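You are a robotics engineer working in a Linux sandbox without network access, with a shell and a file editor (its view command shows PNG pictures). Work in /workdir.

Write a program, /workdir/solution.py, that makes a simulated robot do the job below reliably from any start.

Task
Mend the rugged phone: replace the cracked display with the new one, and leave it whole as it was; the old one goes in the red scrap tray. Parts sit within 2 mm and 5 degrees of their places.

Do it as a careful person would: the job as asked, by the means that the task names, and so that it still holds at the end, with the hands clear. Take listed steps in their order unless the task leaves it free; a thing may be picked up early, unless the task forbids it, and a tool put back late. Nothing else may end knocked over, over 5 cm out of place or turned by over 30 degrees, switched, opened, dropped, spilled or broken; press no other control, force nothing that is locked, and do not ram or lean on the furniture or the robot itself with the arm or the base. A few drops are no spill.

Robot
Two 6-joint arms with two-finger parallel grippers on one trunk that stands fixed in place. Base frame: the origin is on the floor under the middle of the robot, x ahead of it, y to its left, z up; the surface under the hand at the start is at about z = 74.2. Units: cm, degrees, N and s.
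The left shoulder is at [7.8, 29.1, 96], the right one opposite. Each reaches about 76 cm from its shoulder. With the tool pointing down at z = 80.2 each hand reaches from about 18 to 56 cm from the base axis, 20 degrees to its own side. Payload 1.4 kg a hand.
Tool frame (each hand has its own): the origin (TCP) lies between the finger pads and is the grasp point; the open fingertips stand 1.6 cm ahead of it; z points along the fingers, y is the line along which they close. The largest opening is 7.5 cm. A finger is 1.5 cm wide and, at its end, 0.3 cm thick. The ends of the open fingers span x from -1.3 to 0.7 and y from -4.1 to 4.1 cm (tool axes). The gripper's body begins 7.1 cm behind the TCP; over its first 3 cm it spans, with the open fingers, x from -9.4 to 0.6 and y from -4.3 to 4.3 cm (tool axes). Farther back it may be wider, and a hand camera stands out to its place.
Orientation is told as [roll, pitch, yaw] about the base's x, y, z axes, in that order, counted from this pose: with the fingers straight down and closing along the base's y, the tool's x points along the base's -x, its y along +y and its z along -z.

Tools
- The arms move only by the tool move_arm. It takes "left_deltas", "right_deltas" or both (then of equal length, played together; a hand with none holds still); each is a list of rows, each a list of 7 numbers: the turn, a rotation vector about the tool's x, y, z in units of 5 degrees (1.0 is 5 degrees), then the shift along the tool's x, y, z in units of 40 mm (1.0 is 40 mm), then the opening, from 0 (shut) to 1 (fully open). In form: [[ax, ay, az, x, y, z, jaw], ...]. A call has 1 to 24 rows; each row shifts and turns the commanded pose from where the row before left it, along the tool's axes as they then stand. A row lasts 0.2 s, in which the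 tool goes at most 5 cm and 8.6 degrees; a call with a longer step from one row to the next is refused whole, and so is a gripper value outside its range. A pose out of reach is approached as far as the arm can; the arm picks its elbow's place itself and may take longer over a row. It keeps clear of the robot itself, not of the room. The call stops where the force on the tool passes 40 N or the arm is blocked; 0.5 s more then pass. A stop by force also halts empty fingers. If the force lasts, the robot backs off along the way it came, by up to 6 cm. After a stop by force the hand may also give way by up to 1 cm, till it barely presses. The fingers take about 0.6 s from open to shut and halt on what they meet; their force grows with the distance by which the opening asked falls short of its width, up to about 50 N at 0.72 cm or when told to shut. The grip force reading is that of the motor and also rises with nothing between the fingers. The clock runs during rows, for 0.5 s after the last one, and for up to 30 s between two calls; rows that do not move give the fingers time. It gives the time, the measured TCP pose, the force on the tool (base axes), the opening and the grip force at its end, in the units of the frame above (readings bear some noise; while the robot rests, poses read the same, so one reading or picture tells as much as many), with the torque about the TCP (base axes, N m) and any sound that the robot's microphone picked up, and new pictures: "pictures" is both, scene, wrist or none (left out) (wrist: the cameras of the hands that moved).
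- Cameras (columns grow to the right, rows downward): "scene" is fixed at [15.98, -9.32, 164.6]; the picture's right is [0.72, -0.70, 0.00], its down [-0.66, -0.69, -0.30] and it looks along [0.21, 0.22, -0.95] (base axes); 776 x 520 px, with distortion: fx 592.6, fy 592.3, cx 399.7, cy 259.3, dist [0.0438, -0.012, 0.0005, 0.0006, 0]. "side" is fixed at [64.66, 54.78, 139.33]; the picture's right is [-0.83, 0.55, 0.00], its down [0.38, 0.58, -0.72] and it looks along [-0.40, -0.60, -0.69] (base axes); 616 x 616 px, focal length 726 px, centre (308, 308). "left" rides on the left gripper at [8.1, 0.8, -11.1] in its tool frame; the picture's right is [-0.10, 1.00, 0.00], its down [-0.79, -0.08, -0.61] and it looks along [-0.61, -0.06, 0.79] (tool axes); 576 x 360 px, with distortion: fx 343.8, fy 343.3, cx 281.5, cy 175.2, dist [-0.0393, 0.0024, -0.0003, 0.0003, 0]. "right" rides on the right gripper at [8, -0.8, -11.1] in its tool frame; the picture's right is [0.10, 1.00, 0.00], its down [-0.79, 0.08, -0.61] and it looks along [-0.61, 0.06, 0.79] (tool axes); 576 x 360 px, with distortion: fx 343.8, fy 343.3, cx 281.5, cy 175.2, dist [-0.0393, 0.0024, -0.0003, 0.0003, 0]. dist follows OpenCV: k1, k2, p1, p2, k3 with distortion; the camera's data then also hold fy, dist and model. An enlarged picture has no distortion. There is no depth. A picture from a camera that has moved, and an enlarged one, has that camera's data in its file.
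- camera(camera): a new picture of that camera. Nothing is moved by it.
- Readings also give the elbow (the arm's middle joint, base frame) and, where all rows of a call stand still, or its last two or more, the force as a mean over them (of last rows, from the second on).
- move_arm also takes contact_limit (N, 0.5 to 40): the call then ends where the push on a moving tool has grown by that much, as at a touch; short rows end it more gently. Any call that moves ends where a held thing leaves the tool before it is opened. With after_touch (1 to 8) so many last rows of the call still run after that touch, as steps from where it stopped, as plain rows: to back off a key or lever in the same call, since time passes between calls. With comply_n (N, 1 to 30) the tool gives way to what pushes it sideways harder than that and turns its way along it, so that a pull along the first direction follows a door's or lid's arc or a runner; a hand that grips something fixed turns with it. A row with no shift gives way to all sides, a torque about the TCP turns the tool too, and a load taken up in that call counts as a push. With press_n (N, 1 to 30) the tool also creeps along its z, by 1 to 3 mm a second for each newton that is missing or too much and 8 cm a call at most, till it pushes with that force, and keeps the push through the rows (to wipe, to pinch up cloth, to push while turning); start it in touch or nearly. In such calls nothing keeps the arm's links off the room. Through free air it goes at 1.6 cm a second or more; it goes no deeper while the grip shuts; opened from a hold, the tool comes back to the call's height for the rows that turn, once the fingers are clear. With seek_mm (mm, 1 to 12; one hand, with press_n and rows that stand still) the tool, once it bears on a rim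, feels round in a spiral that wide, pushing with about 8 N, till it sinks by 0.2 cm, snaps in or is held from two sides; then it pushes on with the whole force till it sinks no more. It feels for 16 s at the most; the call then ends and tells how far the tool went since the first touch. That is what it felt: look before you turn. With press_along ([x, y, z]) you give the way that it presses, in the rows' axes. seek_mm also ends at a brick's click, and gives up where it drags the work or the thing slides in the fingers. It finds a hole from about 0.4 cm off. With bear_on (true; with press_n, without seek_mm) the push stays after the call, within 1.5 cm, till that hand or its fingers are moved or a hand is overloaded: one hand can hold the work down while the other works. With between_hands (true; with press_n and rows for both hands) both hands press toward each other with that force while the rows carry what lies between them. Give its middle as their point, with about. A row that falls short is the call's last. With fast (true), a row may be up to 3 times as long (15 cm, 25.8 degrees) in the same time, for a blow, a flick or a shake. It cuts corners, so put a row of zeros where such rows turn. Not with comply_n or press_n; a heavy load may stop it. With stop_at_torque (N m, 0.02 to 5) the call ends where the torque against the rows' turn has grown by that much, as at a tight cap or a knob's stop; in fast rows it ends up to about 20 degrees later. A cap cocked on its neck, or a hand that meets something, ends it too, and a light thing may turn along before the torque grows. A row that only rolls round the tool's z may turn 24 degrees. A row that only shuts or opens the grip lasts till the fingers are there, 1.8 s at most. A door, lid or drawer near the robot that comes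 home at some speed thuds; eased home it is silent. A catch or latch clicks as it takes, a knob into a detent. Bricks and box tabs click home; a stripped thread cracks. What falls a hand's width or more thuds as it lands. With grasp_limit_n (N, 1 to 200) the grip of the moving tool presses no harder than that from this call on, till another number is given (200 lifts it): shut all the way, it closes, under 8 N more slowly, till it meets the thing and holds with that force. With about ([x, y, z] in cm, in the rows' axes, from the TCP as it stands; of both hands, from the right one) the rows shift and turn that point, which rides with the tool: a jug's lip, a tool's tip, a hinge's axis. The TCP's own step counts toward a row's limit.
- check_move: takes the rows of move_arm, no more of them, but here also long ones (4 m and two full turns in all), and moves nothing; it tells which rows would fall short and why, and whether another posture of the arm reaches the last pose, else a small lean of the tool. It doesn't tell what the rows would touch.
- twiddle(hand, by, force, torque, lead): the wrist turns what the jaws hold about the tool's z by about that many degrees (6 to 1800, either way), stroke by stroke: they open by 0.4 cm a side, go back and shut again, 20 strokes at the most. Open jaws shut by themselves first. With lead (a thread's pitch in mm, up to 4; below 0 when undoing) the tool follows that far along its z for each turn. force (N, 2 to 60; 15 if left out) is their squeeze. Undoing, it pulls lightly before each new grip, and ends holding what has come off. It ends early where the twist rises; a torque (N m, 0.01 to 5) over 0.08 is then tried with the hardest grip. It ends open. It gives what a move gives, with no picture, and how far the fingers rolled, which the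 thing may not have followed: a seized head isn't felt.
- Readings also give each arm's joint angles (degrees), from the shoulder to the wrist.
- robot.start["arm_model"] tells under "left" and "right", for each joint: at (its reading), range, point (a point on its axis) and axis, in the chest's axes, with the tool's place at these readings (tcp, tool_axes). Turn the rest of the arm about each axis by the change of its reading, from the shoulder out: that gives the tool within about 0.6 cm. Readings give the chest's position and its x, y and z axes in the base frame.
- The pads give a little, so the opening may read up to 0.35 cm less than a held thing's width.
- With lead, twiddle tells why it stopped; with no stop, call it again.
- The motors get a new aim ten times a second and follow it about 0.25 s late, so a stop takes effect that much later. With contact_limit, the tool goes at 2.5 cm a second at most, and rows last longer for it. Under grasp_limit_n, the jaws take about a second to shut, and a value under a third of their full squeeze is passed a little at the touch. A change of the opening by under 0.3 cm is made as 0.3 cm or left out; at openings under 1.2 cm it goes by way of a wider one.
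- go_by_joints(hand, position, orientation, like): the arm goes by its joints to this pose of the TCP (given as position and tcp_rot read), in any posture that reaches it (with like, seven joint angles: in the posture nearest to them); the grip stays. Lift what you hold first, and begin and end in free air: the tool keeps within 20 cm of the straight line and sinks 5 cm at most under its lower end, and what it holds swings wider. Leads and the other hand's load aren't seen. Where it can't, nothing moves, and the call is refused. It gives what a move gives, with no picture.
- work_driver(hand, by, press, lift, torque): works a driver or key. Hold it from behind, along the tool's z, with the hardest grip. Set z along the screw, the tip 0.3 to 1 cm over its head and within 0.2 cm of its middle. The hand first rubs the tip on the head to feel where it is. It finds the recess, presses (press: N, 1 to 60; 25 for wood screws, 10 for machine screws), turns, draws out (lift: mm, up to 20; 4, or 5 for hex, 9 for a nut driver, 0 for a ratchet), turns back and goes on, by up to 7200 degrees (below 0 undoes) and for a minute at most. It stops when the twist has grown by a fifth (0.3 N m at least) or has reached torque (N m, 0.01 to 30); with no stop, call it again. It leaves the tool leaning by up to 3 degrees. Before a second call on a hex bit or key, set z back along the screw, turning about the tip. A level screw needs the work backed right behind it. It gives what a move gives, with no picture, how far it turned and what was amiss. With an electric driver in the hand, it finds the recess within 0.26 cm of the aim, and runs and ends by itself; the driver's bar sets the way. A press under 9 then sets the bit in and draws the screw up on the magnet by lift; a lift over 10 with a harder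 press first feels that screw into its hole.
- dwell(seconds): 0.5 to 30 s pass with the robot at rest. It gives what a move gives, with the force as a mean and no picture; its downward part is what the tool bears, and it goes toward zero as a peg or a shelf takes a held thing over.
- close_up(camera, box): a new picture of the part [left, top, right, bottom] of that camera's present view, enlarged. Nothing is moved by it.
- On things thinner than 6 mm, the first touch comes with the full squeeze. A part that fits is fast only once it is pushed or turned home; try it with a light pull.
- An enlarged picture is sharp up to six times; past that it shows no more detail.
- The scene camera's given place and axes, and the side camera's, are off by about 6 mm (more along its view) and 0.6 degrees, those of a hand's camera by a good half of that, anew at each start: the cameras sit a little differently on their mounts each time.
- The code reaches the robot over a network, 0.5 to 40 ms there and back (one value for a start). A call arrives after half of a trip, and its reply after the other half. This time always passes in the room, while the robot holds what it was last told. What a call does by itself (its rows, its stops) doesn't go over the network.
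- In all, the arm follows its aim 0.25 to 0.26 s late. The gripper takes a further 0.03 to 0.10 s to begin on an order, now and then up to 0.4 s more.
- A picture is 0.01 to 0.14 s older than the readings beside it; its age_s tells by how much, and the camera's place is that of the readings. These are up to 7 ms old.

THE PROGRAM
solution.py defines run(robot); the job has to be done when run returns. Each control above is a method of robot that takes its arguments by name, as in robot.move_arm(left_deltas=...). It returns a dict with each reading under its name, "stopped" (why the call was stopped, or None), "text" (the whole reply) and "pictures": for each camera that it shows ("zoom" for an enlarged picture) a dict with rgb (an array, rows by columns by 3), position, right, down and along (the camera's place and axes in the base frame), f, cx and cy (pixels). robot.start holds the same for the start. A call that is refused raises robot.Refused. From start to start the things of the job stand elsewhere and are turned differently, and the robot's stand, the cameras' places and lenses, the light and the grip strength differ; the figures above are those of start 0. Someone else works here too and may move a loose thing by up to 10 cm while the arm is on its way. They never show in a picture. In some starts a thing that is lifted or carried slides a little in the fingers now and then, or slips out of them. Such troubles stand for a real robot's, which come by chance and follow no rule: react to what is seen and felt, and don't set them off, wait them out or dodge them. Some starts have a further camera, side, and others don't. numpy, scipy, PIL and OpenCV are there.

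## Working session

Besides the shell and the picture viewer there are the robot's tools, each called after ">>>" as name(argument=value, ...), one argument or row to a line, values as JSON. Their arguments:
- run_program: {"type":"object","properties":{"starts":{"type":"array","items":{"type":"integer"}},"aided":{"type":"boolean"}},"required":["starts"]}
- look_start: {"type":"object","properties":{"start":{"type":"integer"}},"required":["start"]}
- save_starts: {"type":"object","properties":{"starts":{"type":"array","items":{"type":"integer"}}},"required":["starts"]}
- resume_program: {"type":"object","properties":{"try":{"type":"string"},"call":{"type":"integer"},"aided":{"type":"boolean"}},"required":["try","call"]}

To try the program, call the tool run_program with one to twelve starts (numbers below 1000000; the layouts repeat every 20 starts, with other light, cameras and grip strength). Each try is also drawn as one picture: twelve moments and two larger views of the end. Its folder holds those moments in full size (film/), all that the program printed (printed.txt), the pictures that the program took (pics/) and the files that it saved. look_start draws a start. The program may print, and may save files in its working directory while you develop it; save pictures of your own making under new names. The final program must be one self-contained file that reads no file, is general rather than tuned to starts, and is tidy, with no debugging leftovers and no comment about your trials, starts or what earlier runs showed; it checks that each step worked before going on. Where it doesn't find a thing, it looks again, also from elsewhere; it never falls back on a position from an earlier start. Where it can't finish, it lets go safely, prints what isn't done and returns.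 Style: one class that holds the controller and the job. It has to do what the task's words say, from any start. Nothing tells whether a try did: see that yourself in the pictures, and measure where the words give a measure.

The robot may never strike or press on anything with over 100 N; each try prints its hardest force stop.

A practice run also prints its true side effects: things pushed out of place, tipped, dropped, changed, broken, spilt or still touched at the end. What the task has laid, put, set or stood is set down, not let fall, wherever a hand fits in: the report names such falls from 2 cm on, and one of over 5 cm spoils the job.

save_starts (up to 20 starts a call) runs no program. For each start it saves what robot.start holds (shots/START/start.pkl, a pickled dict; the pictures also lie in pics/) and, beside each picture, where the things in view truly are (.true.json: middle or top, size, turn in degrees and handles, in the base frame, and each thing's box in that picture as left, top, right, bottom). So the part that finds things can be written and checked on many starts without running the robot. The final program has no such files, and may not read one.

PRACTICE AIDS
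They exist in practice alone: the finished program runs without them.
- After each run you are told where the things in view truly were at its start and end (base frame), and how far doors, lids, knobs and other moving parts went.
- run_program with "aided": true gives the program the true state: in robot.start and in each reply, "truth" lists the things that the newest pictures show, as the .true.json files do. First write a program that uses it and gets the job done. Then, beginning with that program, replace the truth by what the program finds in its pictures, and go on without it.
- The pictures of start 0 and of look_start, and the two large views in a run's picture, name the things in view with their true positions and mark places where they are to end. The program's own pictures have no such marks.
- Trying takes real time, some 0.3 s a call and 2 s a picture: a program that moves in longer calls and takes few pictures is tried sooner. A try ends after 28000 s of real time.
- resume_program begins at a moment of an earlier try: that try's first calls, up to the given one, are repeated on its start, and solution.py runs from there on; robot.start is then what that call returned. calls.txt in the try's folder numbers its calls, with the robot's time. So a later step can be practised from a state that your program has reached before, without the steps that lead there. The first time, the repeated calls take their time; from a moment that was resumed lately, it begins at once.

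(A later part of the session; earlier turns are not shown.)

```bash
cd /workdir; sed -n 1,420p dev/p2.py
```

```text
# ---------------------------------------------------------------- the parts and how they are handled

CLOSE_VIEW, LONG_VIEW = [130, 0, 430, 190], [85, 0, 475, 244]       # boxes in a hand camera's picture

# size: half length, half width and height.
# opening, tips, along: the fingers open so wide and take the part with their tips so high above its foot,
#     so far from its middle. pull_at, drag_at: where else they may take or touch it.
# entry, lead: how high above its seat it first meets the phone, and how far beyond it to aim. play: the x, y, z and heading within which it sits.
# perch: how far beside its seat it can be rested, and at what height. mark: the place that the camera tells best.
# looks: its shapes, of which aloft and seated name the ones over and on the phone. sway: how far off it may lie there.
BUMPER = dict(size=(.86, 3.3, 1.35), opening=7.5, tips=.45, along=0, pull_at=(0,), view=CLOSE_VIEW,
              entry=1., play=(.25, .2, .3, 3))
BEZEL = dict(size=(7.2, 3., .7), opening=7.3, tips=.12, along=-4, pull_at=(6, -6), drag_at=-6, view=LONG_VIEW,
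             entry=.5, play=(.2, .14, .35, 1.2))
BRACKET = dict(size=(.52, 2.2, .4), opening=5.7, tips=.16, view=CLOSE_VIEW, entry=.3, play=(.17, .12, .21, 2.5),
               lead=.04, perch=(.43, .33), aloft=1, sway=(.2, .1, .2, .3, .3, 1),
               looks=[bracket_shape('mat', 'mat'), bracket_shape('metal', 'cell'), bracket_shape('orange', 'cell')])
DISPLAY = dict(size=(5.65, 2.5, .5), opening=6.3, tips=.28, along=-3, view=LONG_VIEW, entry=.12,
               play=(.062, .07, .065, .8), lead=.06, perch=(.4, .13), mark=-4.5, aloft=1, seated=1, sway=(.1, .1, .005, .05, .05, 1),
               looks=[display_shape(), display_shape(4.95), display_shape(5.195)], seat=pose([-.01, 0, 2.43]))

# In the order in which they come off.
PARTS = {
    'grey bumper': dict(BUMPER, looks=[bumper_shape('grey', -1)], seat=pose([-6.65, 0, 2.25])),
    'orange bumper': dict(BUMPER, looks=[bumper_shape('orange', 1)], seat=pose([6.65, 0, 2.25])),
    'bezel': dict(BEZEL, looks=[bezel_shape()], seat=pose([-.02, 0, 2.41])),
    'near bracket': dict(BRACKET, seat=pose([-6.01, 0, 2.53]), along=-.3, seated=1),
    'far bracket': dict(BRACKET, seat=pose([5.97, 0, 2.53]), along=.25, seated=2),
    'cracked display': dict(DISPLAY, tips=.25),
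    'new display': DISPLAY}
BRACKETS = ('far bracket', 'near bracket')
SNAP_FITS = ('bezel', 'grey bumper', 'orange bumper')
THINGS = dict(PARTS, fixture=dict(looks=[fixture_shape()], size=(9.2, 4.55, 1.8)),
              body=dict(looks=[body_shape()], size=(7.2, 2.85, 2.9)),
              tray=dict(looks=[tray_shape()], size=(8, 5.5, 2.4)),
              rest=dict(looks=[rest_shape()], size=(3.4, 2, 1.1)),
              reserve=dict(looks=[[]], size=(7.6, 5, .01)))      # mat that is kept free for the bezel

HOME = dict(left=pose([27, 42, 94], DOWN), right=pose([27, -36, 94], DOWN))
NO_BIAS = (np.zeros(3), np.eye(3))
SNAP_FORCE, WEIGHT = 7., 2.         # the pull that a snap fit withstands, and the phone's weight
MOST_GIVE, MOST_PUSH = 7.8, 13.     # how far a pushing arm's aim may lie from its tool; what the glass bears
# The ranges of the pulling hand's lean, and of the holding hand's place on the glass, bearing and tilt.
PULL_CHOICES = [(0, 31), (-3.5, 3.5), (.3, 1.1), (10, 120), (25, 70)]
# In the phone's frame: the bench, and the leaflet that leans back behind the phone.
SURROUNDINGS = [corners(span(40), span(60), (-1, 0)),
                np.r_[corners((11, 40), span(60), [0]), corners((19, 40), span(60), [26])]]
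ROBOT_BASE = [corners((0, 17), span(45), (76, 86.5))]
FINE, ROUGH = np.array([.05, .05, .2, .7, .7, .4]), np.array([.12, .12, .2, 1, 1, 1])       # tolerances of a pose
STILL = np.full(6, 1e-4)


def grasp_pose(name, lean, along=None):
    """The tool's pose in a part's frame, leaning forward by lean, with the fingers at its two sides."""
    axes = turn(y=-lean) @ DOWN
    tip = np.array([.05 + .01 * lean, 0, 1.6])
    height = PARTS[name]['tips'] + ((np.array([-.5, .62]) - tip[0]) * np.sin(np.radians(lean))).max()
    return pose([PARTS[name]['along'] if along is None else along, 0, height] - axes @ tip, axes)


def mark_of(name):
    """The place on a part that the hand camera tells best."""
    return pose([PARTS[name].get('mark', 0), 0, 0])


def holding_way(body, x, y, bearing, tilt, spin):
    """The poses by which the shut right hand comes in from aside and touches the glass at x, y."""
    touch = body @ pose([x, y, 2.95], turn(z=bearing) @ turn(y=-tilt) @ turn(z=spin) @ DOWN) @ rise(-1.6)
    return [rise(2.2) @ touch @ rise(-9), rise(2.2) @ touch, touch]


def downward(T):
    """The way in which a slanted hand pushes on the phone: down, and a little along its fingers."""
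    return np.r_[.2 * T[:2, 2] / np.linalg.norm(T[:2, 2]), -1]


def holding_force(pull_at, hold_at):
    """The push that keeps the phone from tipping about its other end when a snap fit is pulled off."""
    end = THINGS['body']['size'][0]
    return (SNAP_FORCE * (end + abs(pull_at)) - WEIGHT * end) / (end + hold_at * np.sign(pull_at))


def width_of(name):
    return 2 * PARTS[name]['size'][1]


def pieces_of(name):
    return [solid['corners'] for solid in THINGS[name]['looks'][0]]


def box_of(name):
    length, width, height = THINGS[name]['size']
    return [corners(span(length), span(width), (0, height))]


def underside(pieces, step=.6):
    """Points all over the lower faces of these upright pieces."""
    def spaced(values):
        return np.linspace(values.min(), values.max(), int(np.ptp(values) / step) + 2)

    return np.concatenate([corners(spaced(piece[:, 0]), spaced(piece[:, 1]), [piece[:, 2].min()]) for piece in pieces])


class Mender:
    """The controller of both arms, what is known of the bench, and the job. Whatever goes wrong
    raises a RuntimeError, after which the hands are brought to safety and the step is tried again."""

    def __init__(self, robot):
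        self.robot = robot
        self.reply = robot.start
        self.part = None                                                    # the one that is being worked on
        self.arm = {hand: arm_model(robot.start, hand) for hand in HOME}
        self.aim = {hand: self.reading(hand) for hand in HOME}
        self.jaw = {hand: 1. for hand in HOME}
        self.friction = {hand: np.array(FRICTION) for hand in HOME}
        self.play = {hand: np.zeros(6) for hand in HOME}
        self.bias = {hand: NO_BIAS for hand in HOME}                        # true against read pose
        self.in_camera = {}                                                 # each tool, seen from its camera
        self.things = {}                                                    # name: what it is on, pose, shape
        self.free = np.zeros(GRID.shape[:2], bool)                          # where bare mat was seen
        self.spot = {}                                                      # where each part last lay on the bench
        self.snapped = set(SNAP_FITS)
        self.astray = set()                                                 # parts that fell or were moved
        self.way_out = []                                                   # of the hand that holds the phone down
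        self.felt = False                                                   # whether the held part's height was felt
        self.attempt = 0
        self.misfits = 0                                                    # times that this part did not sit

    # ------------------------------------------------------------ readings and what is where

    def reading(self, hand):
        return pose(self.reply[hand + '_position'], turn(*self.reply[hand + '_tcp_rot']) @ DOWN)

    def opening(self, hand):
        return self.reply[hand + '_gripper_width']

    def joints(self, hand):
        """The joint readings, refined by the finer reading of the tool's place."""
        q = np.array(self.reply[hand + '_joint angles'])[JOINTS]
        weight = np.array([6., 6, 6, 1, 1, 1])
        rows = np.r_[jacobian(self.arm[hand], q) * weight[:, None], np.eye(6)]
        error = np.r_[gap(self.reading(hand), forward(self.arm[hand], q)) * weight, np.zeros(6)]
        return q + np.linalg.lstsq(rows, error, rcond=None)[0]

    def reckoned(self, hand):
        """The tool's pose by the readings, less the play in the gears."""
        return stepped(self.reading(hand), -jacobian(self.arm[hand], self.joints(hand)) @ self.play[hand])

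    def tool(self, hand):
        """Where the tool truly is."""
        shift, twist_axes = self.bias[hand]
        return pose(shift) @ self.reckoned(hand) @ pose(axes=twist_axes)

    def as_read(self, hand, T):
        """What the readings will say when the tool truly is at T."""
        shift, twist_axes = self.bias[hand]
        return pose(-shift) @ T @ pose(axes=twist_axes.T)

    def where(self, name):
        if name in self.things:
            return self.where(self.things[name]['on']) @ self.things[name]['pose']
        return np.eye(4) if name == 'bench' else self.tool(name)

    def put(self, name, on, T):
        """Note that a thing now is at T, on the bench, on another thing or in a hand."""
        shape = THINGS[name]['looks'][THINGS[name].get('seated', 0) if on == 'body' else 0]
        self.things[name] = dict(on=on, pose=inv(self.where(on)) @ T, shape=shape)

    def on(self, base):
        return [name for name, thing in self.things.items() if thing['on'] == base]

    def seat(self, name):
        return self.where('body') @ PARTS[name]['seat']

    def off_seat(self, name):
        return gap(inv(self.seat(name) @ mark_of(name)) @ self.where(name) @ mark_of(name), np.eye(4))

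    def ground(self, points, margin, pieces=box_of, but=None):
        """The height of whatever lies under each point, or within the margin of it."""
        top = np.full(points.shape[:-1], BENCH)
        for name in set(self.things) - {but, *self.on('left'), *self.on('right')}:
            T = self.where(name)
            level = inv(flat(*T[:2, 3], 0, heading(T)))
            plan = apply(level, points)[..., :2]
            for piece in pieces(name):
                piece = apply(level @ T, piece)
                inside = ((plan > piece[:, :2].min(0) - margin) & (plan < piece[:, :2].max(0) + margin)).all(-1)
                top[inside] = np.maximum(top[inside], piece[:, 2].max())
        return top

    def lowered(self, name, T):
        """The pose T, raised or lowered until the part just touches what lies under it."""
        points = apply(T, underside(pieces_of(name), .25))
        return rise((self.ground(points, -.1, pieces_of, name) - points[:, 2]).max()) @ T

    def resting(self, name):
        """The ways in which a stray part might lie where it is: as low as it can, level, or leaning to a side."""
        T = level = flat(*self.where(name)[:3, 3], heading(self.where(name)))
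        points = underside(pieces_of(name), .25)
        for _ in range(4):
            at = apply(T, points)
            plan = np.c_[apply(inv(level), at)[:, :2], np.ones(len(at))]
            least = self.ground(at, -.1, pieces_of, name) - points[:, 2]
            pitch, roll, _ = np.degrees(np.arctan(linprog([0, 0, 1], -plan, -least, bounds=[span(1), span(1), span(1e3)]).x))
            T = level @ pose(axes=turn(roll, -pitch))
        return [self.lowered(name, T) for T in [T] + [level @ pose(axes=turn(roll)) for roll in (0, -28, 28)]]

    # ------------------------------------------------------------ moving

    def rows(self, hand, way):
        rows = []
        for before, T in zip([self.aim[hand]] + way, way):
            v, axes = gap(T, before), before[:3, :3]
            rows.append([*map(float, axes.T @ v[3:] / 5), *map(float, axes.T @ v[:3] / 4), self.jaw[hand]])
        return rows

    def command(self, hand, goals, **options):
        """Send the arm's aim along these poses."""
        way = [T for before, goal in zip([self.aim[hand]] + goals, goals) for T in between(before, goal, 4.8, 8.3)]
        for first in range(0, len(way), 24):
            stretch = way[first:first + 24]
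            self.heed(hand, stretch[-1], self.robot.move_arm(**{hand + '_deltas': self.rows(hand, stretch)}, **options))
            self.verify(hand)

    def heed(self, hand, aim, reply):
        """Take in what a move gave."""
        before = self.joints(hand)
        self.aim[hand], self.reply = aim, reply
        self.play[hand] = np.clip(self.play[hand] + self.joints(hand) - before, -BACKLASH, BACKLASH)
        sound = reply['text'].partition('heard:')[2]
        if 'pop' in sound:
            self.snapped.discard(self.part)
        elif 'snap' in sound and self.part in SNAP_FITS:
            self.snapped.add(self.part)

    def verify(self, hand):
        if self.reply['stopped'] or 'out of reach' in self.reply['text']:
            trouble = self.reply['stopped'] or f'a pose was out of reach of the {hand} arm'
            for each in HOME:
                self.aim[each] = self.reading(each)
                self.set_aim(each, self.aim[each])
            raise RuntimeError(trouble)
        for name in self.on(hand):
            if self.opening(hand) < width_of(name) - .5:
                raise RuntimeError(f'the {name} slipped out of the fingers')

    def set_aim(self, hand, T):
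        """Set the aim outright: rows only add to it, so that it drifts, and a stop leaves it unknown."""
        angles = Rotation.from_matrix(T[:3, :3] @ DOWN).as_euler('xyz', degrees=True)
        try:
            self.heed(hand, T, self.robot.go_by_joints(hand=hand, position=T[:3, 3].tolist(), orientation=angles.tolist(),
                                                       like=self.reply[hand + '_joint angles']))
        except self.robot.Refused:
            rows = self.rows(hand, between(self.aim[hand], T, 4.8, 8.3) + [T])
            self.heed(hand, T, self.robot.move_arm(**{hand + '_deltas': rows}))

    def leading(self, hand, q, direction):
        """The aim that makes the joints come to q in these directions, or rest there.
        The shoulder's friction grows with the arm's reach."""
        arm = self.arm[hand]
        reach = np.linalg.norm(forward(arm, q)[:2, 3] - arm['point'][0, :2])
        up, down = self.friction[hand] * [1, (reach + 20) / 56, 1, 1, 1, 1]
        return forward(arm, q + np.where(direction > 0, up, np.where(direction < 0, -down, (up - down) / 2)))

    def glide(self, hand, *goals, step=2.):
        """Move in straight lines through these true poses."""
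        arm, q = self.arm[hand], self.joints(hand)
        T, way = forward(arm, q), []
        for goal in goals:
            for T in between(T, self.as_read(hand, goal), step, min(3 * step, 7.5)):
                before, q = q, inverse(arm, T, q)
                if q is None or q[2] < 20:
                    raise RuntimeError(f'the {hand} arm cannot reach that far')
                way.append(self.leading(hand, q, (q - before) * (np.abs(q - before) > .03)))
        self.command(hand, way + way[-1:])

    def lift(self, hand, height, step=.6):
        self.glide(hand, rise(height) @ self.tool(hand), step=step)

    def travel(self, hand, goal):
        """Go to a true pose by a low way on which the fingers and their load clear everything."""
        points, step, room = np.concatenate(hand_pieces(hand, self.opening(hand))[:4]), 3., 1.8
        for name in self.on(hand):
            points, step, room = np.r_[points, apply(self.things[name]['pose'], underside(box_of(name)))], 1.5, 1.
        start = self.tool(hand)
        way = [start] + between(start, goal, step, 2 * step)
        swept = np.array([apply(T, points) for T in way])
        heights = np.array([T[2, 3] for T in way])
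        needed = heights + (self.ground(swept, step / 2 + .6) + room - swept[..., 2]).max(1)
        way = [rise(max(0, up)) @ T for up, T in zip(maximum_filter1d(needed, 3) - heights, way)]
        if way[0][2, 3] > start[2, 3] + .3:
            self.glide(hand, way[0], step=1.)
        self.glide(hand, *way[1:], step=1.2 * step)
        if way[-1][2, 3] > goal[2, 3] + .3:
            self.glide(hand, goal, step=1.)
        self.set_aim(hand, self.aim[hand])

    def go_home(self, hand):
        if hand == 'right':
            self.bias[hand] = NO_BIAS
        if np.linalg.norm(gap(HOME[hand], self.tool(hand))[:3]) > 5:
            self.travel(hand, HOME[hand])

    def slant(self, hand):
        """How the tool moves when the shoulder alone lifts it by 1 cm."""
        column = jacobian(self.arm[hand], self.joints(hand))[:, 1]
        return column / column[2]

    def gauge(self, hand, tolerance):
        """The matrix that weighs a pose's error by these six tolerances. What is off sideways
        counts as it would be once the shoulder had put the height right."""
        matrix = np.eye(6)
        matrix[:, 2] = -self.slant(hand)
        matrix[2, 2] = 1
        return matrix / np.array(tolerance)[:, None]

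    def within(self, hand, goal, tolerance):
        return np.abs(self.gauge(hand, tolerance) @ gap(goal, self.tool(hand))).max() < 1

    def nudge(self, hand, goal, tolerance):
        """One small move toward a true pose, by those joints that do more good than their jitter does harm."""
        q, gauge = self.joints(hand), self.gauge(hand, tolerance)
        J = jacobian(self.arm[hand], q)
        effect, error = gauge @ J, gauge @ gap(goal, self.tool(hand))
        jitter = np.c_[np.linalg.solve(J, .04 * np.eye(6)), .09 * np.eye(6)]
        options = []
        for moved in list(itertools.product((False, True), repeat=6))[1:]:
            change, moved = np.zeros(6), np.array(moved)
            change[moved] = np.linalg.lstsq(effect[:, moved], error, rcond=None)[0]
            cost = ((error - effect @ change) ** 2).sum() + ((effect[:, moved] @ jitter[moved]) ** 2).sum()
            options.append((cost, change))
        change = min(options, key=lambda option: option[0])[1]
        change = .85 * change + (BACKLASH * np.sign(change) - self.play[hand]) * (change != 0)
        self.set_aim(hand, self.leading(hand, q + change, change))
        self.verify(hand)
        made = (self.joints(hand) - q) * np.sign(change)
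        short = np.where(made < .4 * np.abs(change), .3, np.clip(np.abs(change) - made, -.4, .3))
        known = self.friction[hand]
        known[(change < 0).astype(int), range(6)] += .2 * short * (change != 0)
        known[:] = np.clip(known, np.multiply(FRICTION, .6), np.multiply(FRICTION, 1.6))

    def settle(self, hand, goal, tolerance, tries=12):
        """Nudge the tool until it is within these six tolerances of a true pose."""
        for _ in range(tries):
            if self.within(hand, goal, tolerance):
                return
            self.nudge(hand, goal, tolerance)

    def lower(self, hand, height):
        """Sink to this height by the shoulder alone, so that the jitter of the other joints plays no part."""
        q = self.joints(hand)
        change = np.zeros(6)
        change[1] = (height - self.tool(hand)[2, 3]) / jacobian(self.arm[hand], q)[2, 1]
        count = int(abs(change[1]) / .3) + 1
        self.command(hand, [self.leading(hand, q + change * (i + 1) / count, change) for i in range(count)])

    def relax(self, hand):
        self.command(hand, [self.leading(hand, self.joints(hand), np.zeros(6))])

    def grip(self, hand, opening, force=25):
        if force > 25 or abs(opening / 7.5 - self.jaw[hand]) > .01:
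            self.jaw[hand] = opening / 7.5
            self.command(hand, [self.aim[hand]] * 3, grasp_limit_n=force)

    # ------------------------------------------------------------ planning

    def posture(self, hand, T):
        return posture(self.arm[hand], self.as_read(hand, T))

    def bend(self, hand, T):
        """The elbow's bend with the tool at T; 0 if that is out of reach, if the robot's base would be
        in the way of the hand camera or of its view, or if the hand would come near the leaflet."""
        (x, _, z), q = apply(T, [8.1, 0, -11.1]) - self.bias[hand][0], self.posture(hand, T)
        ahead = apply(T, [-9.4, 0, -10])[0] - self.where('fixture')[0, 3]
        return 0 if q is None or x < 20.5 and z < 86.5 or x < 17.8 and z < 95 or ahead > 17.3 else q[2]

    def can_go(self, **ways):
        """Whether the arms can follow these aims."""
        rows = {hand + '_deltas': self.rows(hand, way) for hand, way in ways.items()}
        return 'would fall short' not in self.robot.check_move(**rows)['text']

    def can_reach(self, hand, T):
        """Whether the tool can come down on this true pose, with a little to spare."""
        return self.can_go(**{hand: [self.as_read(hand, pose(shift) @ T) for shift in ([0, 0, 4], [-.3, 0, -.7])]})

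    def finger_room(self, name, T):
        """How far the ends of the fingers at T stay above whatever lies beside a part."""
        ends = [hand_pieces('left', opening)[:2] for opening in (width_of(name) + .6, width_of(name) + .1)]
        points = apply(T, np.reshape(ends, (-1, 3)))
        return (points[:, 2] - self.ground(points, 0, pieces_of, name)).min()

    def grasps(self, hand, name, *places, along=None):
        """Grasps with their merits: leaning little, but leaving the elbow well bent with the part at all these places."""
        pitch = -np.degrees(np.arcsin(places[0][2, 0]))
        options = []
        for lean in range(-20, 31, 5):
            grasp = grasp_pose(name, lean + pitch, along)
            bend = min(self.bend(hand, T @ grasp) for T in places)
            options.append((grasp, max(min(bend, 58) - max(.3 * lean, -lean), 0)))
        return options

    def best_grasp(self, hand, name, *places, along=None):
        return max(self.grasps(hand, name, *places, along=along), key=lambda option: option[1])

    def rooms(self, name, near, margin):
        """Poses on the mat with bare mat around them for a part and the fingers. The nearest come first,
        unless they lie beside the phone or on the displays' ways, where a part that slips would fall on them.
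        Then come turned poses, in which the hand fits in nearer the robot, and last where the part lay before."""
        def share_of(mask):
            return cv2.filter2D(mask.astype(float), -1, footprint / footprint.sum())[::3, ::3]

        half = np.array([max(PARTS[name]['size'][0], 1.6), PARTS[name]['opening'] / 2 + .4]) + margin
        phone, points = self.where('fixture'), np.dstack([GRID, np.full(GRID.shape[:2], BENCH)])
        bare = self.free & (self.ground(points, .6) == BENCH) & (GRID[..., 0] < phone[0, 3] + 10)
        ways, rooms = np.zeros(bare.shape, bool), []
        for end, share in itertools.product(('tray', 'rest'), np.linspace(0, 1, 12)):
            middle = phone[:2, 3] + share * (self.where(end)[:2, 3] - phone[:2, 3])
            ways |= (np.abs(GRID - middle) < ([7, 6] if share else [9, 9.5])).all(-1)
```

```bash
cd /workdir; sed -n 421,800p dev/p2.py
```

```text
        for yaw in (heading(phone), -60):
            axes = turn(z=yaw)
            footprint = (np.abs((GRID[:101, :101] - GRID[50, 50]) @ axes[:2, :2]) < half).all(-1)
            fits = share_of(bare & (self.ground(points + 1.5 * margin * axes[:, 0], .6) < BENCH + 1.5)) > .9999
            places, crowding = points[::3, ::3][fits], share_of(ways)[fits]
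            order = np.argsort(np.linalg.norm(places[:, :2] - near, axis=1) + 30 * np.sqrt(np.abs(crowding)))
            rooms += [flat(*place, yaw) for place in places[order]]
        return rooms + [self.spot[name]] if name in self.spot else rooms

    def find_room(self, hand, name, near, usable):
        """The nearest usable room, a tight one if need be; looks over more of the mat while there is none."""
        for _ in itertools.chain([None], self.vantages(hand, near)):
            for T in self.rooms(name, near, 1) + self.rooms(name, near, .4):
                if usable(T):
                    return T
        raise RuntimeError('there is no room on the mat')

    def strength(self, q):
        """The hardest push on the phone that the soft right arm can give in this posture."""
        T = forward(self.arm['right'], q)
        give = np.linalg.norm(gap(pushing(self.arm['right'], q, 10 * downward(T)), T)[:3])
        return min(MOST_PUSH, 10 * MOST_GIVE / give)

    def plan_pull(self, name):
        """A grasp on a snap fit and a way in for the holding hand, with room between the hands and force to spare."""
        def merit(choice, along):
            grasp, way = grasp_pose(name, choice[0], along), holding_way(body, *choice[1:])
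            holder, worker = [extents(T, shut) for T in way], extents(part @ grasp, gripping)
            room = min(clearance(holder[2][6:], others) - .3, clearance(holder[2], pulled) + .8,
                       clearance(holder[0], base) - 2.2)
            apart = min(clearance(extent, worker) - spare for extent, spare in zip(holder, (1.2, 0, 0)))
            value = min(apart, 2.2) + min(apart - 1, 0) + min(room, 1.5) + 2 * min(room - .7, 0)
            if min(apart, room) < 0:
                return value - 20
            q, bend = self.posture('right', way[2]), min(self.bend('left', T @ grasp) for T in places)
            if q is None or not bend:
                return value - 10
            leeway = min(q[2] - 38, np.abs(q[:, None] - self.arm['right']['range']).min(), 18)
            spare = self.strength(q) - holding_force(PARTS[name]['seat'][0, 3] + along, choice[1])
            return value + (.35 + .1 * self.attempt) * min(spare, 1.5) + .08 * leeway + .05 * min(bend, 52)

        body, part = self.where('body'), self.where(name)
        places = [part] + [self.where(each) for each in ['reserve'] if name == 'bezel' and each in self.things]
        shut, gripping = hand_pieces('right', 0), hand_pieces('left', width_of(name))
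        pulled = extents(part, [np.r_[piece, piece + [0, 0, .7]] for piece in pieces_of(name)])
        others = np.concatenate([extents(body, SURROUNDINGS)] + [extents(self.where(each), box_of(each)) for each in self.things])
        base, plans, rng = extents(np.eye(4), ROBOT_BASE), [], np.random.default_rng(self.attempt)
        for enough in (6.5, 5.5, 3):
            for along, spin in itertools.product(PARTS[name]['pull_at'], ((-115, -45), (45, 115))):
                result = differential_evolution(lambda choice: -merit(choice, along), PULL_CHOICES + [spin], maxiter=28,
                                                popsize=7, polish=False, seed=rng)
                grasp, way = grasp_pose(name, result.x[0], along), holding_way(body, *result.x[1:])
                if (self.can_reach('left', pose([-.4 * self.attempt, 0, 0]) @ part @ grasp)
                        and self.can_go(left=[self.as_read('left', part @ grasp)] * 4, right=[self.aim['right']] + way)):
                    plans.append((-result.fun, grasp, way))
            if plans and max(plan[0] for plan in plans) > enough:
                return max(plans, key=lambda plan: plan[0])[1:]
        raise RuntimeError(f'there is no way to hold the phone down beside the {name}')

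    # ------------------------------------------------------------ looking

    def picture(self, camera, box=None):
        if box:
            view = make_view(self.robot.close_up(camera=camera, box=box)['pictures']['zoom'])
        else:
            view = make_view(self.robot.camera(camera=camera)['pictures'][camera])
        if camera in HOME:
            self.in_camera.setdefault(camera, inv(view['pose']) @ self.reading(camera))
        return dict(view, camera=camera)

    def scene(self, view):
        """All known things as a scene whose root is a picture's camera."""
        scene, camera = {name: dict(thing) for name, thing in self.things.items()}, view['camera']
        for hand in HOME:
            scene[hand] = dict(on='bench', pose=self.tool(hand), shape=hand_shape(hand, self.opening(hand), .6))
        if camera not in HOME:
            return dict(scene, bench=dict(on='camera', pose=inv(view['pose'])))
        scene[camera] = dict(on='camera', pose=self.in_camera[camera], shape=hand_shape(camera, self.opening(camera), .15))
        return dict(scene, slack=dict(on=camera, pose=np.eye(4)), bench=dict(on='slack', pose=inv(self.tool(camera))))

    def match(self, view, names, spreads, search=0, least=.6):
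        """Track these things in a picture; if enough of their edges match, keep the result and give their share."""
        scene, hand = self.scene(view), view['camera']
        for name in {*self.on(hand), *self.astray} - set(names):
            scene[name]['shape'] = [dict(solid, material=FINGER) for solid in scene[name]['shape']]
        share = track(view, scene, names, spreads, search)
        if share < least:
            return 0
        if 'slack' in spreads:
            truly, read = inv(scene['slack']['pose'] @ scene['bench']['pose']), self.reckoned(hand)
            self.bias[hand] = (truly[:3, 3] - read[:3, 3], read[:3, :3].T @ truly[:3, :3])
        for name in set(spreads) & set(self.things):
            self.things[name]['pose'] = scene[name]['pose']
        return share

    def locate(self, view, names, spread, search=0, least=.6):
        """Match a thing, with what it carries, in any of its looks; a stray part also in any way that it may lie."""
        name = names[0]
        thing, results = self.things[name], []
        looks = sorted(THINGS[name]['looks'], key=lambda shape: shape is not thing['shape'])
        starts = [thing['pose']] + (self.resting(name) if search and name in self.astray else [])
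        for start, shape in itertools.product(starts, looks):
            self.things[name] = dict(thing, pose=start, shape=shape)
            results.append((self.match(view, names, {name: spread}, search, least), self.things[name]))
            if results[-1][0] > (.85 if name in self.astray else 0):
                break
        share, self.things[name] = max(results, key=lambda result: result[0])
        return share

    def match_phone(self, view, search=0, loose=None):
        """Correct a hand's bias by the phone; the left hand also follows the body's play in the fixture."""
        spreads = dict(slack=np.array([1, 1, 1, 3, 3, 3]) * (.22 + .7 * search ** .5))
        if view['camera'] == 'left':
            spreads['body'] = [.02, .02, 1e-3, 1e-2, 1e-2, .15]
        if loose:
            spreads[loose] = PARTS[loose].get('sway', (.1, .1, .05, .5, .5, 1))
        found = self.match(view, ['fixture', 'body'] + self.on('body'), spreads, search)
        play = np.array([.1, .1, 0, 0, 0, .8])
        self.things['body']['pose'] = twist(np.clip(gap(self.things['body']['pose'], np.eye(4)), -play, play))
        return found

    def see_phone(self, hand, box, search=0, loose=None):
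        view = self.picture(hand, box)
        if not (self.match_phone(view, search, loose) or self.match_phone(view, search + 1.8, loose)):
            raise RuntimeError(f'the phone does not look as expected to the {hand} hand')
        return view

    def see(self, hand, name, search=0):
        """Correct a thing's pose by a close picture; says whether it is there."""
        box = THINGS[name].get('view', LONG_VIEW)
        if self.things[name]['on'] == 'body':
            view = self.see_phone(hand, box, search, None if name in self.snapped else name)
            return (self.locate(view, [name], STILL, least=.4)
                    or self.locate(view, [name], [.5, .5, .3, 4, 4, 8], 1.2, .7))
        view, tilt = self.picture(hand, box), .3 if THINGS[name]['size'][0] < 1 else 1.
        if name in self.astray:
            tilt = 10 if search else 4
            self.match_phone(view, search)
        spread = [1, 1, .5, tilt, tilt, 5] if search else [.2, .2, .15, tilt / 2, tilt / 2, 1.5]
        return self.locate(view, [name], spread, search)

    def map_mat(self, view):
        """Note where a picture shows bare mat. The arms may hide it from the scene camera."""
        tone, known = overhead(view, self.scene(view), BENCH)
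        mat = cv2.medianBlur((resemblance(tone, SHADE) > .4).astype(np.uint8), 7) > 0
        self.free = np.where(~grown(known != MAT, .6) & (mat | (view['camera'] in HOME)), mat, self.free)

    def vantages(self, hand, near):
        """Wide pictures of the bench from one place after another, beginning with those best for this point."""
        side = 1 if hand == 'left' else -1
        places = [pose([x, side * y, 90], DOWN) for x in (25, 35) for y in (-5, 9, 23, 37)]
        places.sort(key=lambda T: np.linalg.norm(T[:2, 3] + [5, 0] - near))
        for T in [None] + [T for T in places if self.bend(hand, T)]:
            for each in HOME:
                if T is None or each != hand:
                    self.go_home(each)
            if T is not None:
                self.travel(hand, T)
            view = self.picture('scene' if T is None else hand)
            self.map_mat(view)
            yield view

    def seek(self, hand, name, foot=0):
        """Search the bench for a thing whose foot is about so high, with what it carries.
        A stray part that is to go on the phone counts as found once the left hand has seen it from close by."""
        def not_its_twin():
            return all(np.linalg.norm(gap(self.where(name), self.where(twin))[:2]) > 1.5 for twin in twins)

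        last, wanted = self.where(name), name in self.astray and name != 'cracked display'
        names = [name] + self.on(name) + [part for base in self.on(name) for part in self.on(base)]
        length, width, height = THINGS[name]['size']
        twins = [each for each in self.things if each != name and THINGS[each]['looks'] is THINGS[name]['looks']]
        if wanted and self.inspect(name) > .75 and not_its_twin():
            return
        self.put(name, 'bench', np.eye(4))
        template = from_above({each: self.things[each] for each in names}, np.hypot(length, width) + 1.5)
        self.put(name, 'bench', last)
        for view in self.vantages(hand, last[:2, 3]):
            others = {key: node for key, node in self.scene(view).items() if key not in names}
            places = best_places(template, *overhead(view, others, BENCH + foot + .8 * height))
            for x, y, yaw in places + [(*last[:2, 3], heading(last))] * (name in self.astray):
                self.put(name, 'bench', flat(x, y, BENCH + foot, yaw))
                if self.confirm(view, names) and not_its_twin() and (not wanted or self.inspect(name)):
                    return
            self.put(name, 'bench', last)
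        raise RuntimeError(f'the {name} is nowhere to be seen')

    def inspect(self, name):
        """Look at a stray part from just above it, if the left hand can get there."""
        T = self.lowered(name, flat(*self.where(name)[:3, 3], heading(self.where(name))))
        grasp, merit = self.best_grasp('left', name, T)
        above = rise(PARTS[name]['size'][2] + 2.5) @ T @ grasp
        self.go_home('right')
        if not (merit and self.can_reach('left', above)):
            return 0
        self.grip('left', PARTS[name]['opening'])
        self.travel('left', above)
        return self.see('left', name, 2)

    def confirm(self, view, names):
        """Check a thing's supposed place in an enlarged picture, and refine it."""
        def along_sight(T, height):
            return pose(eye + (T[:3, 3] - eye) * (height - eye[2]) / (T[2, 3] - eye[2]), T[:3, :3])

        name, guess = names[0], self.where(names[0])
        length, width, height = THINGS[name]['size']
        uv = pixels(view, apply(placed(self.scene(view), name), corners(span(length + 2), span(width + 2), (0, height))))
        half = np.minimum(np.array([1.6, 1]) * (np.ptp(uv, axis=0) / [3.2, 2]).max(), view['size'] / 2)
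        middle = np.clip(uv.mean(0), half, view['size'] - half)
        view = self.picture(view['camera'], [int(v) for v in (*middle - half, *middle + half)])
        eye, tilt = inv(placed(self.scene(view), 'bench'))[:3, 3], 2
        if name in self.astray:
            tilt = 6
            self.put(name, 'bench', along_sight(guess, self.resting(name)[0][2, 3]))
            self.put(name, 'bench', self.resting(name)[0])
        if not self.locate(view, names, [1, 1, 1, tilt, tilt, 8], 1.5):
            return False
        T = self.where(name)
        if name in self.astray:
            self.things[name]['pose'] = along_sight(T, self.lowered(name, along_sight(T, guess[2, 3]))[2, 3])
        else:
            self.put(name, 'bench', along_sight(flat(*T[:3, 3], heading(T)), guess[2, 3]))
        return True

    def calibrate(self, hand):
        """Find the fingers in the hand's own camera, over bare mat."""
        def above(T):
            return T @ pose([-3, 0, 4.6], DOWN)

        near = self.where('fixture')[:2, 3] + [-8 + 4 * self.attempt, 12 if hand == 'left' else -11]
        self.travel(hand, above(self.find_room(hand, 'grey bumper', near, lambda T: self.bend(hand, above(T)))))
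        self.grip(hand, 5.3)
        view = self.picture(hand, CLOSE_VIEW)
        scene = {hand: dict(on='camera', pose=inv(view['pose']) @ self.reading(hand))}
        priors = {hand: (scene[hand]['pose'], np.array([.5, .5, .5, .3, .3, .3]))}
        points, tangents = finger_outline(self.opening(hand))
        for reach in (40, 12, 7, 4, 3):
            S = project_edges(view, scene[hand]['pose'], points, tangents)
            S.update(name=np.full(len(points), hand), a=np.full(len(points), FINGER), b=np.full(len(points), MAT))
            if reach > 12:
                shifts = [find_shifts(view, chosen(S, side * points[:, 1] > 0), np.eye(3), 1.1)[0] for side in (1, -1)]
                seen, quality = pixels(view, S['at'] + np.repeat(shifts, len(points) // 2, 0)), np.ones(len(points))
            else:
                seen, quality = find_edges(view, S, reach)
            miss = adjust(view, scene, priors, S, seen, 2 * quality, min(8, max(1, reach / 3)))
        if ((quality > .2) & (np.abs(miss) < 1.3)).mean() < .75:
            raise RuntimeError(f'the {hand} fingers do not show clearly')
        self.in_camera[hand] = scene[hand]['pose']

    # ------------------------------------------------------------ taking and laying down

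    def holds(self, hand, name):
        return -.5 < self.opening(hand) - width_of(name) < .15

    def grasp(self, hand, name, grasp):
        """Bring the open fingers down beside a part, steering by its picture, and shut them on it.
        They go higher where they meet something wider, and lower where they meet nothing."""
        def over(height):
            return self.where(name) @ rise(height) @ grasp

        part, stray = PARTS[name], name in self.astray
        opening = width_of(name) + .6 if stray else part['opening']
        self.grip(hand, opening)
        self.travel(hand, over(part['size'][2] + 2))
        self.expect(hand, name, 2)
        self.glide(hand, over(part['size'][2] + .6), step=.7)
        self.expect(hand, name, .6)
        room = self.finger_room(name, over(0)) if stray else 0
        height = -np.clip(room, part['tips'] - part['size'][2] + .2, part['tips'] - .05) * stray
        if room + height > -.15:
            self.settle(hand, over(part['size'][2] + .3), ROUGH, 6)
            self.glide(hand, over(height + .03), step=.3)
        for again in range(5) if room + height > -.15 else ():
            self.settle(hand, over(height), [.12, .12, .06, 1, 1, 1.5], 6)
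            self.expect(hand, name)
            self.settle(hand, over(height), [.25, .2, .06, 2, 2, 3], 8)
            self.relax(hand)
            if not again and not self.within(hand, over(height), [.3, .3, .12, 3, 3, 4]):
                continue
            self.grip(hand, width_of(name) - 1.1)
            if self.holds(hand, name):
                if self.things[name]['on'] == 'bench' and not stray:
                    self.spot[name] = self.where(name)
                x, _, z, roll, pitch, _ = gap(grasp @ inv(self.tool(hand)) @ self.where(name), np.eye(4))
                self.put(name, hand, self.tool(hand) @ inv(grasp) @ twist(np.array([x, 0, z, roll, pitch, 0])))
                return
            height += .08 if self.opening(hand) > width_of(name) else -.15
            self.grip(hand, opening)
        if stray:
            self.drag(hand, name)
        raise RuntimeError(f'the fingers did not get hold of the {name}')

    def drag(self, hand, name):
        """Draw a stray part toward lower ground, under the shut fingertips."""
        T, (length, width, height) = self.where(name), PARTS[name]['size']
        around = apply(T, underside([corners(span(length), span(width + 1.5), [0])]))
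        shifts = [turn(z=bearing)[:, 0] * 3 for bearing in range(0, 360, 15)]
        shift = min(shifts, key=lambda shift: (self.ground(around + shift, 0, but=name) ** 2).sum())
        top = apply(T, [PARTS[name].get('drag_at', 0), 0, height])
        touch = max((pose(top, turn(y=-lean) @ DOWN) @ rise(-1.6) for lean in (0, 15, 30)),
                    key=lambda T: min(self.bend(hand, T), 50))
        self.lift(hand, 3)
        self.grip(hand, 0)
        self.travel(hand, rise(1.5) @ touch)
        self.glide(hand, rise(-2) @ touch, pose(1.5 * shift) @ rise(-2.8) @ touch, step=.4)
        self.relax(hand)
        self.lift(hand, 4)

    def expect(self, hand, name, search=0):
        """Make sure that a thing is about where it was; if not, have the step begin anew."""
        if self.see(hand, name, search):
            return
        if name == 'tray':
            self.seek(hand, name)
        elif name not in self.snapped:
            self.lose(name)
        raise RuntimeError(f'the {name} was not where it had been')

    def lose(self, name):
        T = self.where(name)
        self.put(name, 'bench', self.lowered(name, flat(*T[:3, 3], heading(T))))
        self.astray.add(name)

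    def take(self, hand, name, destination):
        """Pick up a loose part with a grasp that also suits its destination; a stray one where there is room."""
        if self.things[name]['on'] == hand:
            return
        T, stray = self.where(name), name in self.astray
        alongs = [None] + [0, -2, 2, -4, 4] * (stray and PARTS[name]['size'][0] > 4)
        options = [(merit + 100 * min(self.finger_room(name, T @ grasp), 0) * stray - 2 * rank, grasp)
                   for rank, along in enumerate(alongs) for grasp, merit in self.grasps(hand, name, T, destination, along=along)
                   if merit]
        for _, grasp in sorted(options, key=lambda option: -option[0]):
            if self.can_reach(hand, T @ grasp):
                self.grasp(hand, name, grasp)
                return self.lift(hand, 1.3, .4)
        if self.things[name]['on'] == 'bench':
            self.astray.add(name)
        raise RuntimeError(f'the {name} is out of reach')

    def lay(self, hand, name, T):
        """Set the held part down at T, let go and see that it lies there."""
        goal = T @ inv(self.things[name]['pose'])
        self.travel(hand, rise(1.2) @ goal)
        self.glide(hand, rise(-.7) @ goal, step=.3)
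        self.relax(hand)
        self.put(name, 'bench', flat(*self.where(name)[:2, 3], T[2, 3], heading(self.where(name))))
        self.astray.discard(name)
        self.grip(hand, PARTS[name]['opening'])
        self.lift(hand, PARTS[name]['size'][2] + 2)
        self.expect(hand, name, 1.3)

    def park(self, hand, name, near, suits):
        """Lay the held part on the nearest free mat that suits."""
        def usable(T):
            bend = min(self.bend(hand, pose(shift) @ T @ held) for shift in ([0, 0, 0], [-1, 0, -1.5]))
            return bend > 42 and suits(T) and self.can_reach(hand, T @ held)

        held = inv(self.things[name]['pose'])
        for _ in range(4):
            T = self.find_room(hand, name, near, usable)
            self.travel(hand, rise(3) @ T @ held)
            self.map_mat(self.picture(hand))
            if any(np.allclose(T, room) for room in self.rooms(name, near, .1)):
                return self.lay(hand, name, T)
        raise RuntimeError(f'there is no room for the {name}')

    # ------------------------------------------------------------ snap fits

    def rehearse(self, way):
        """Learn the right hand's bias on its way in, before the left hand hides the phone from it."""
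        self.grip('right', 0)
        self.way_out = way[:1]
        for T, step, search in zip(way, (3, 1.5), (6, 1.2)):
            self.glide('right', T, step=step)
            self.see_phone('right', LONG_VIEW, search)
        self.stop_holding()

    def hold_down(self, way):
        """Press the phone into its fixture with the tips of the shut right hand."""
```

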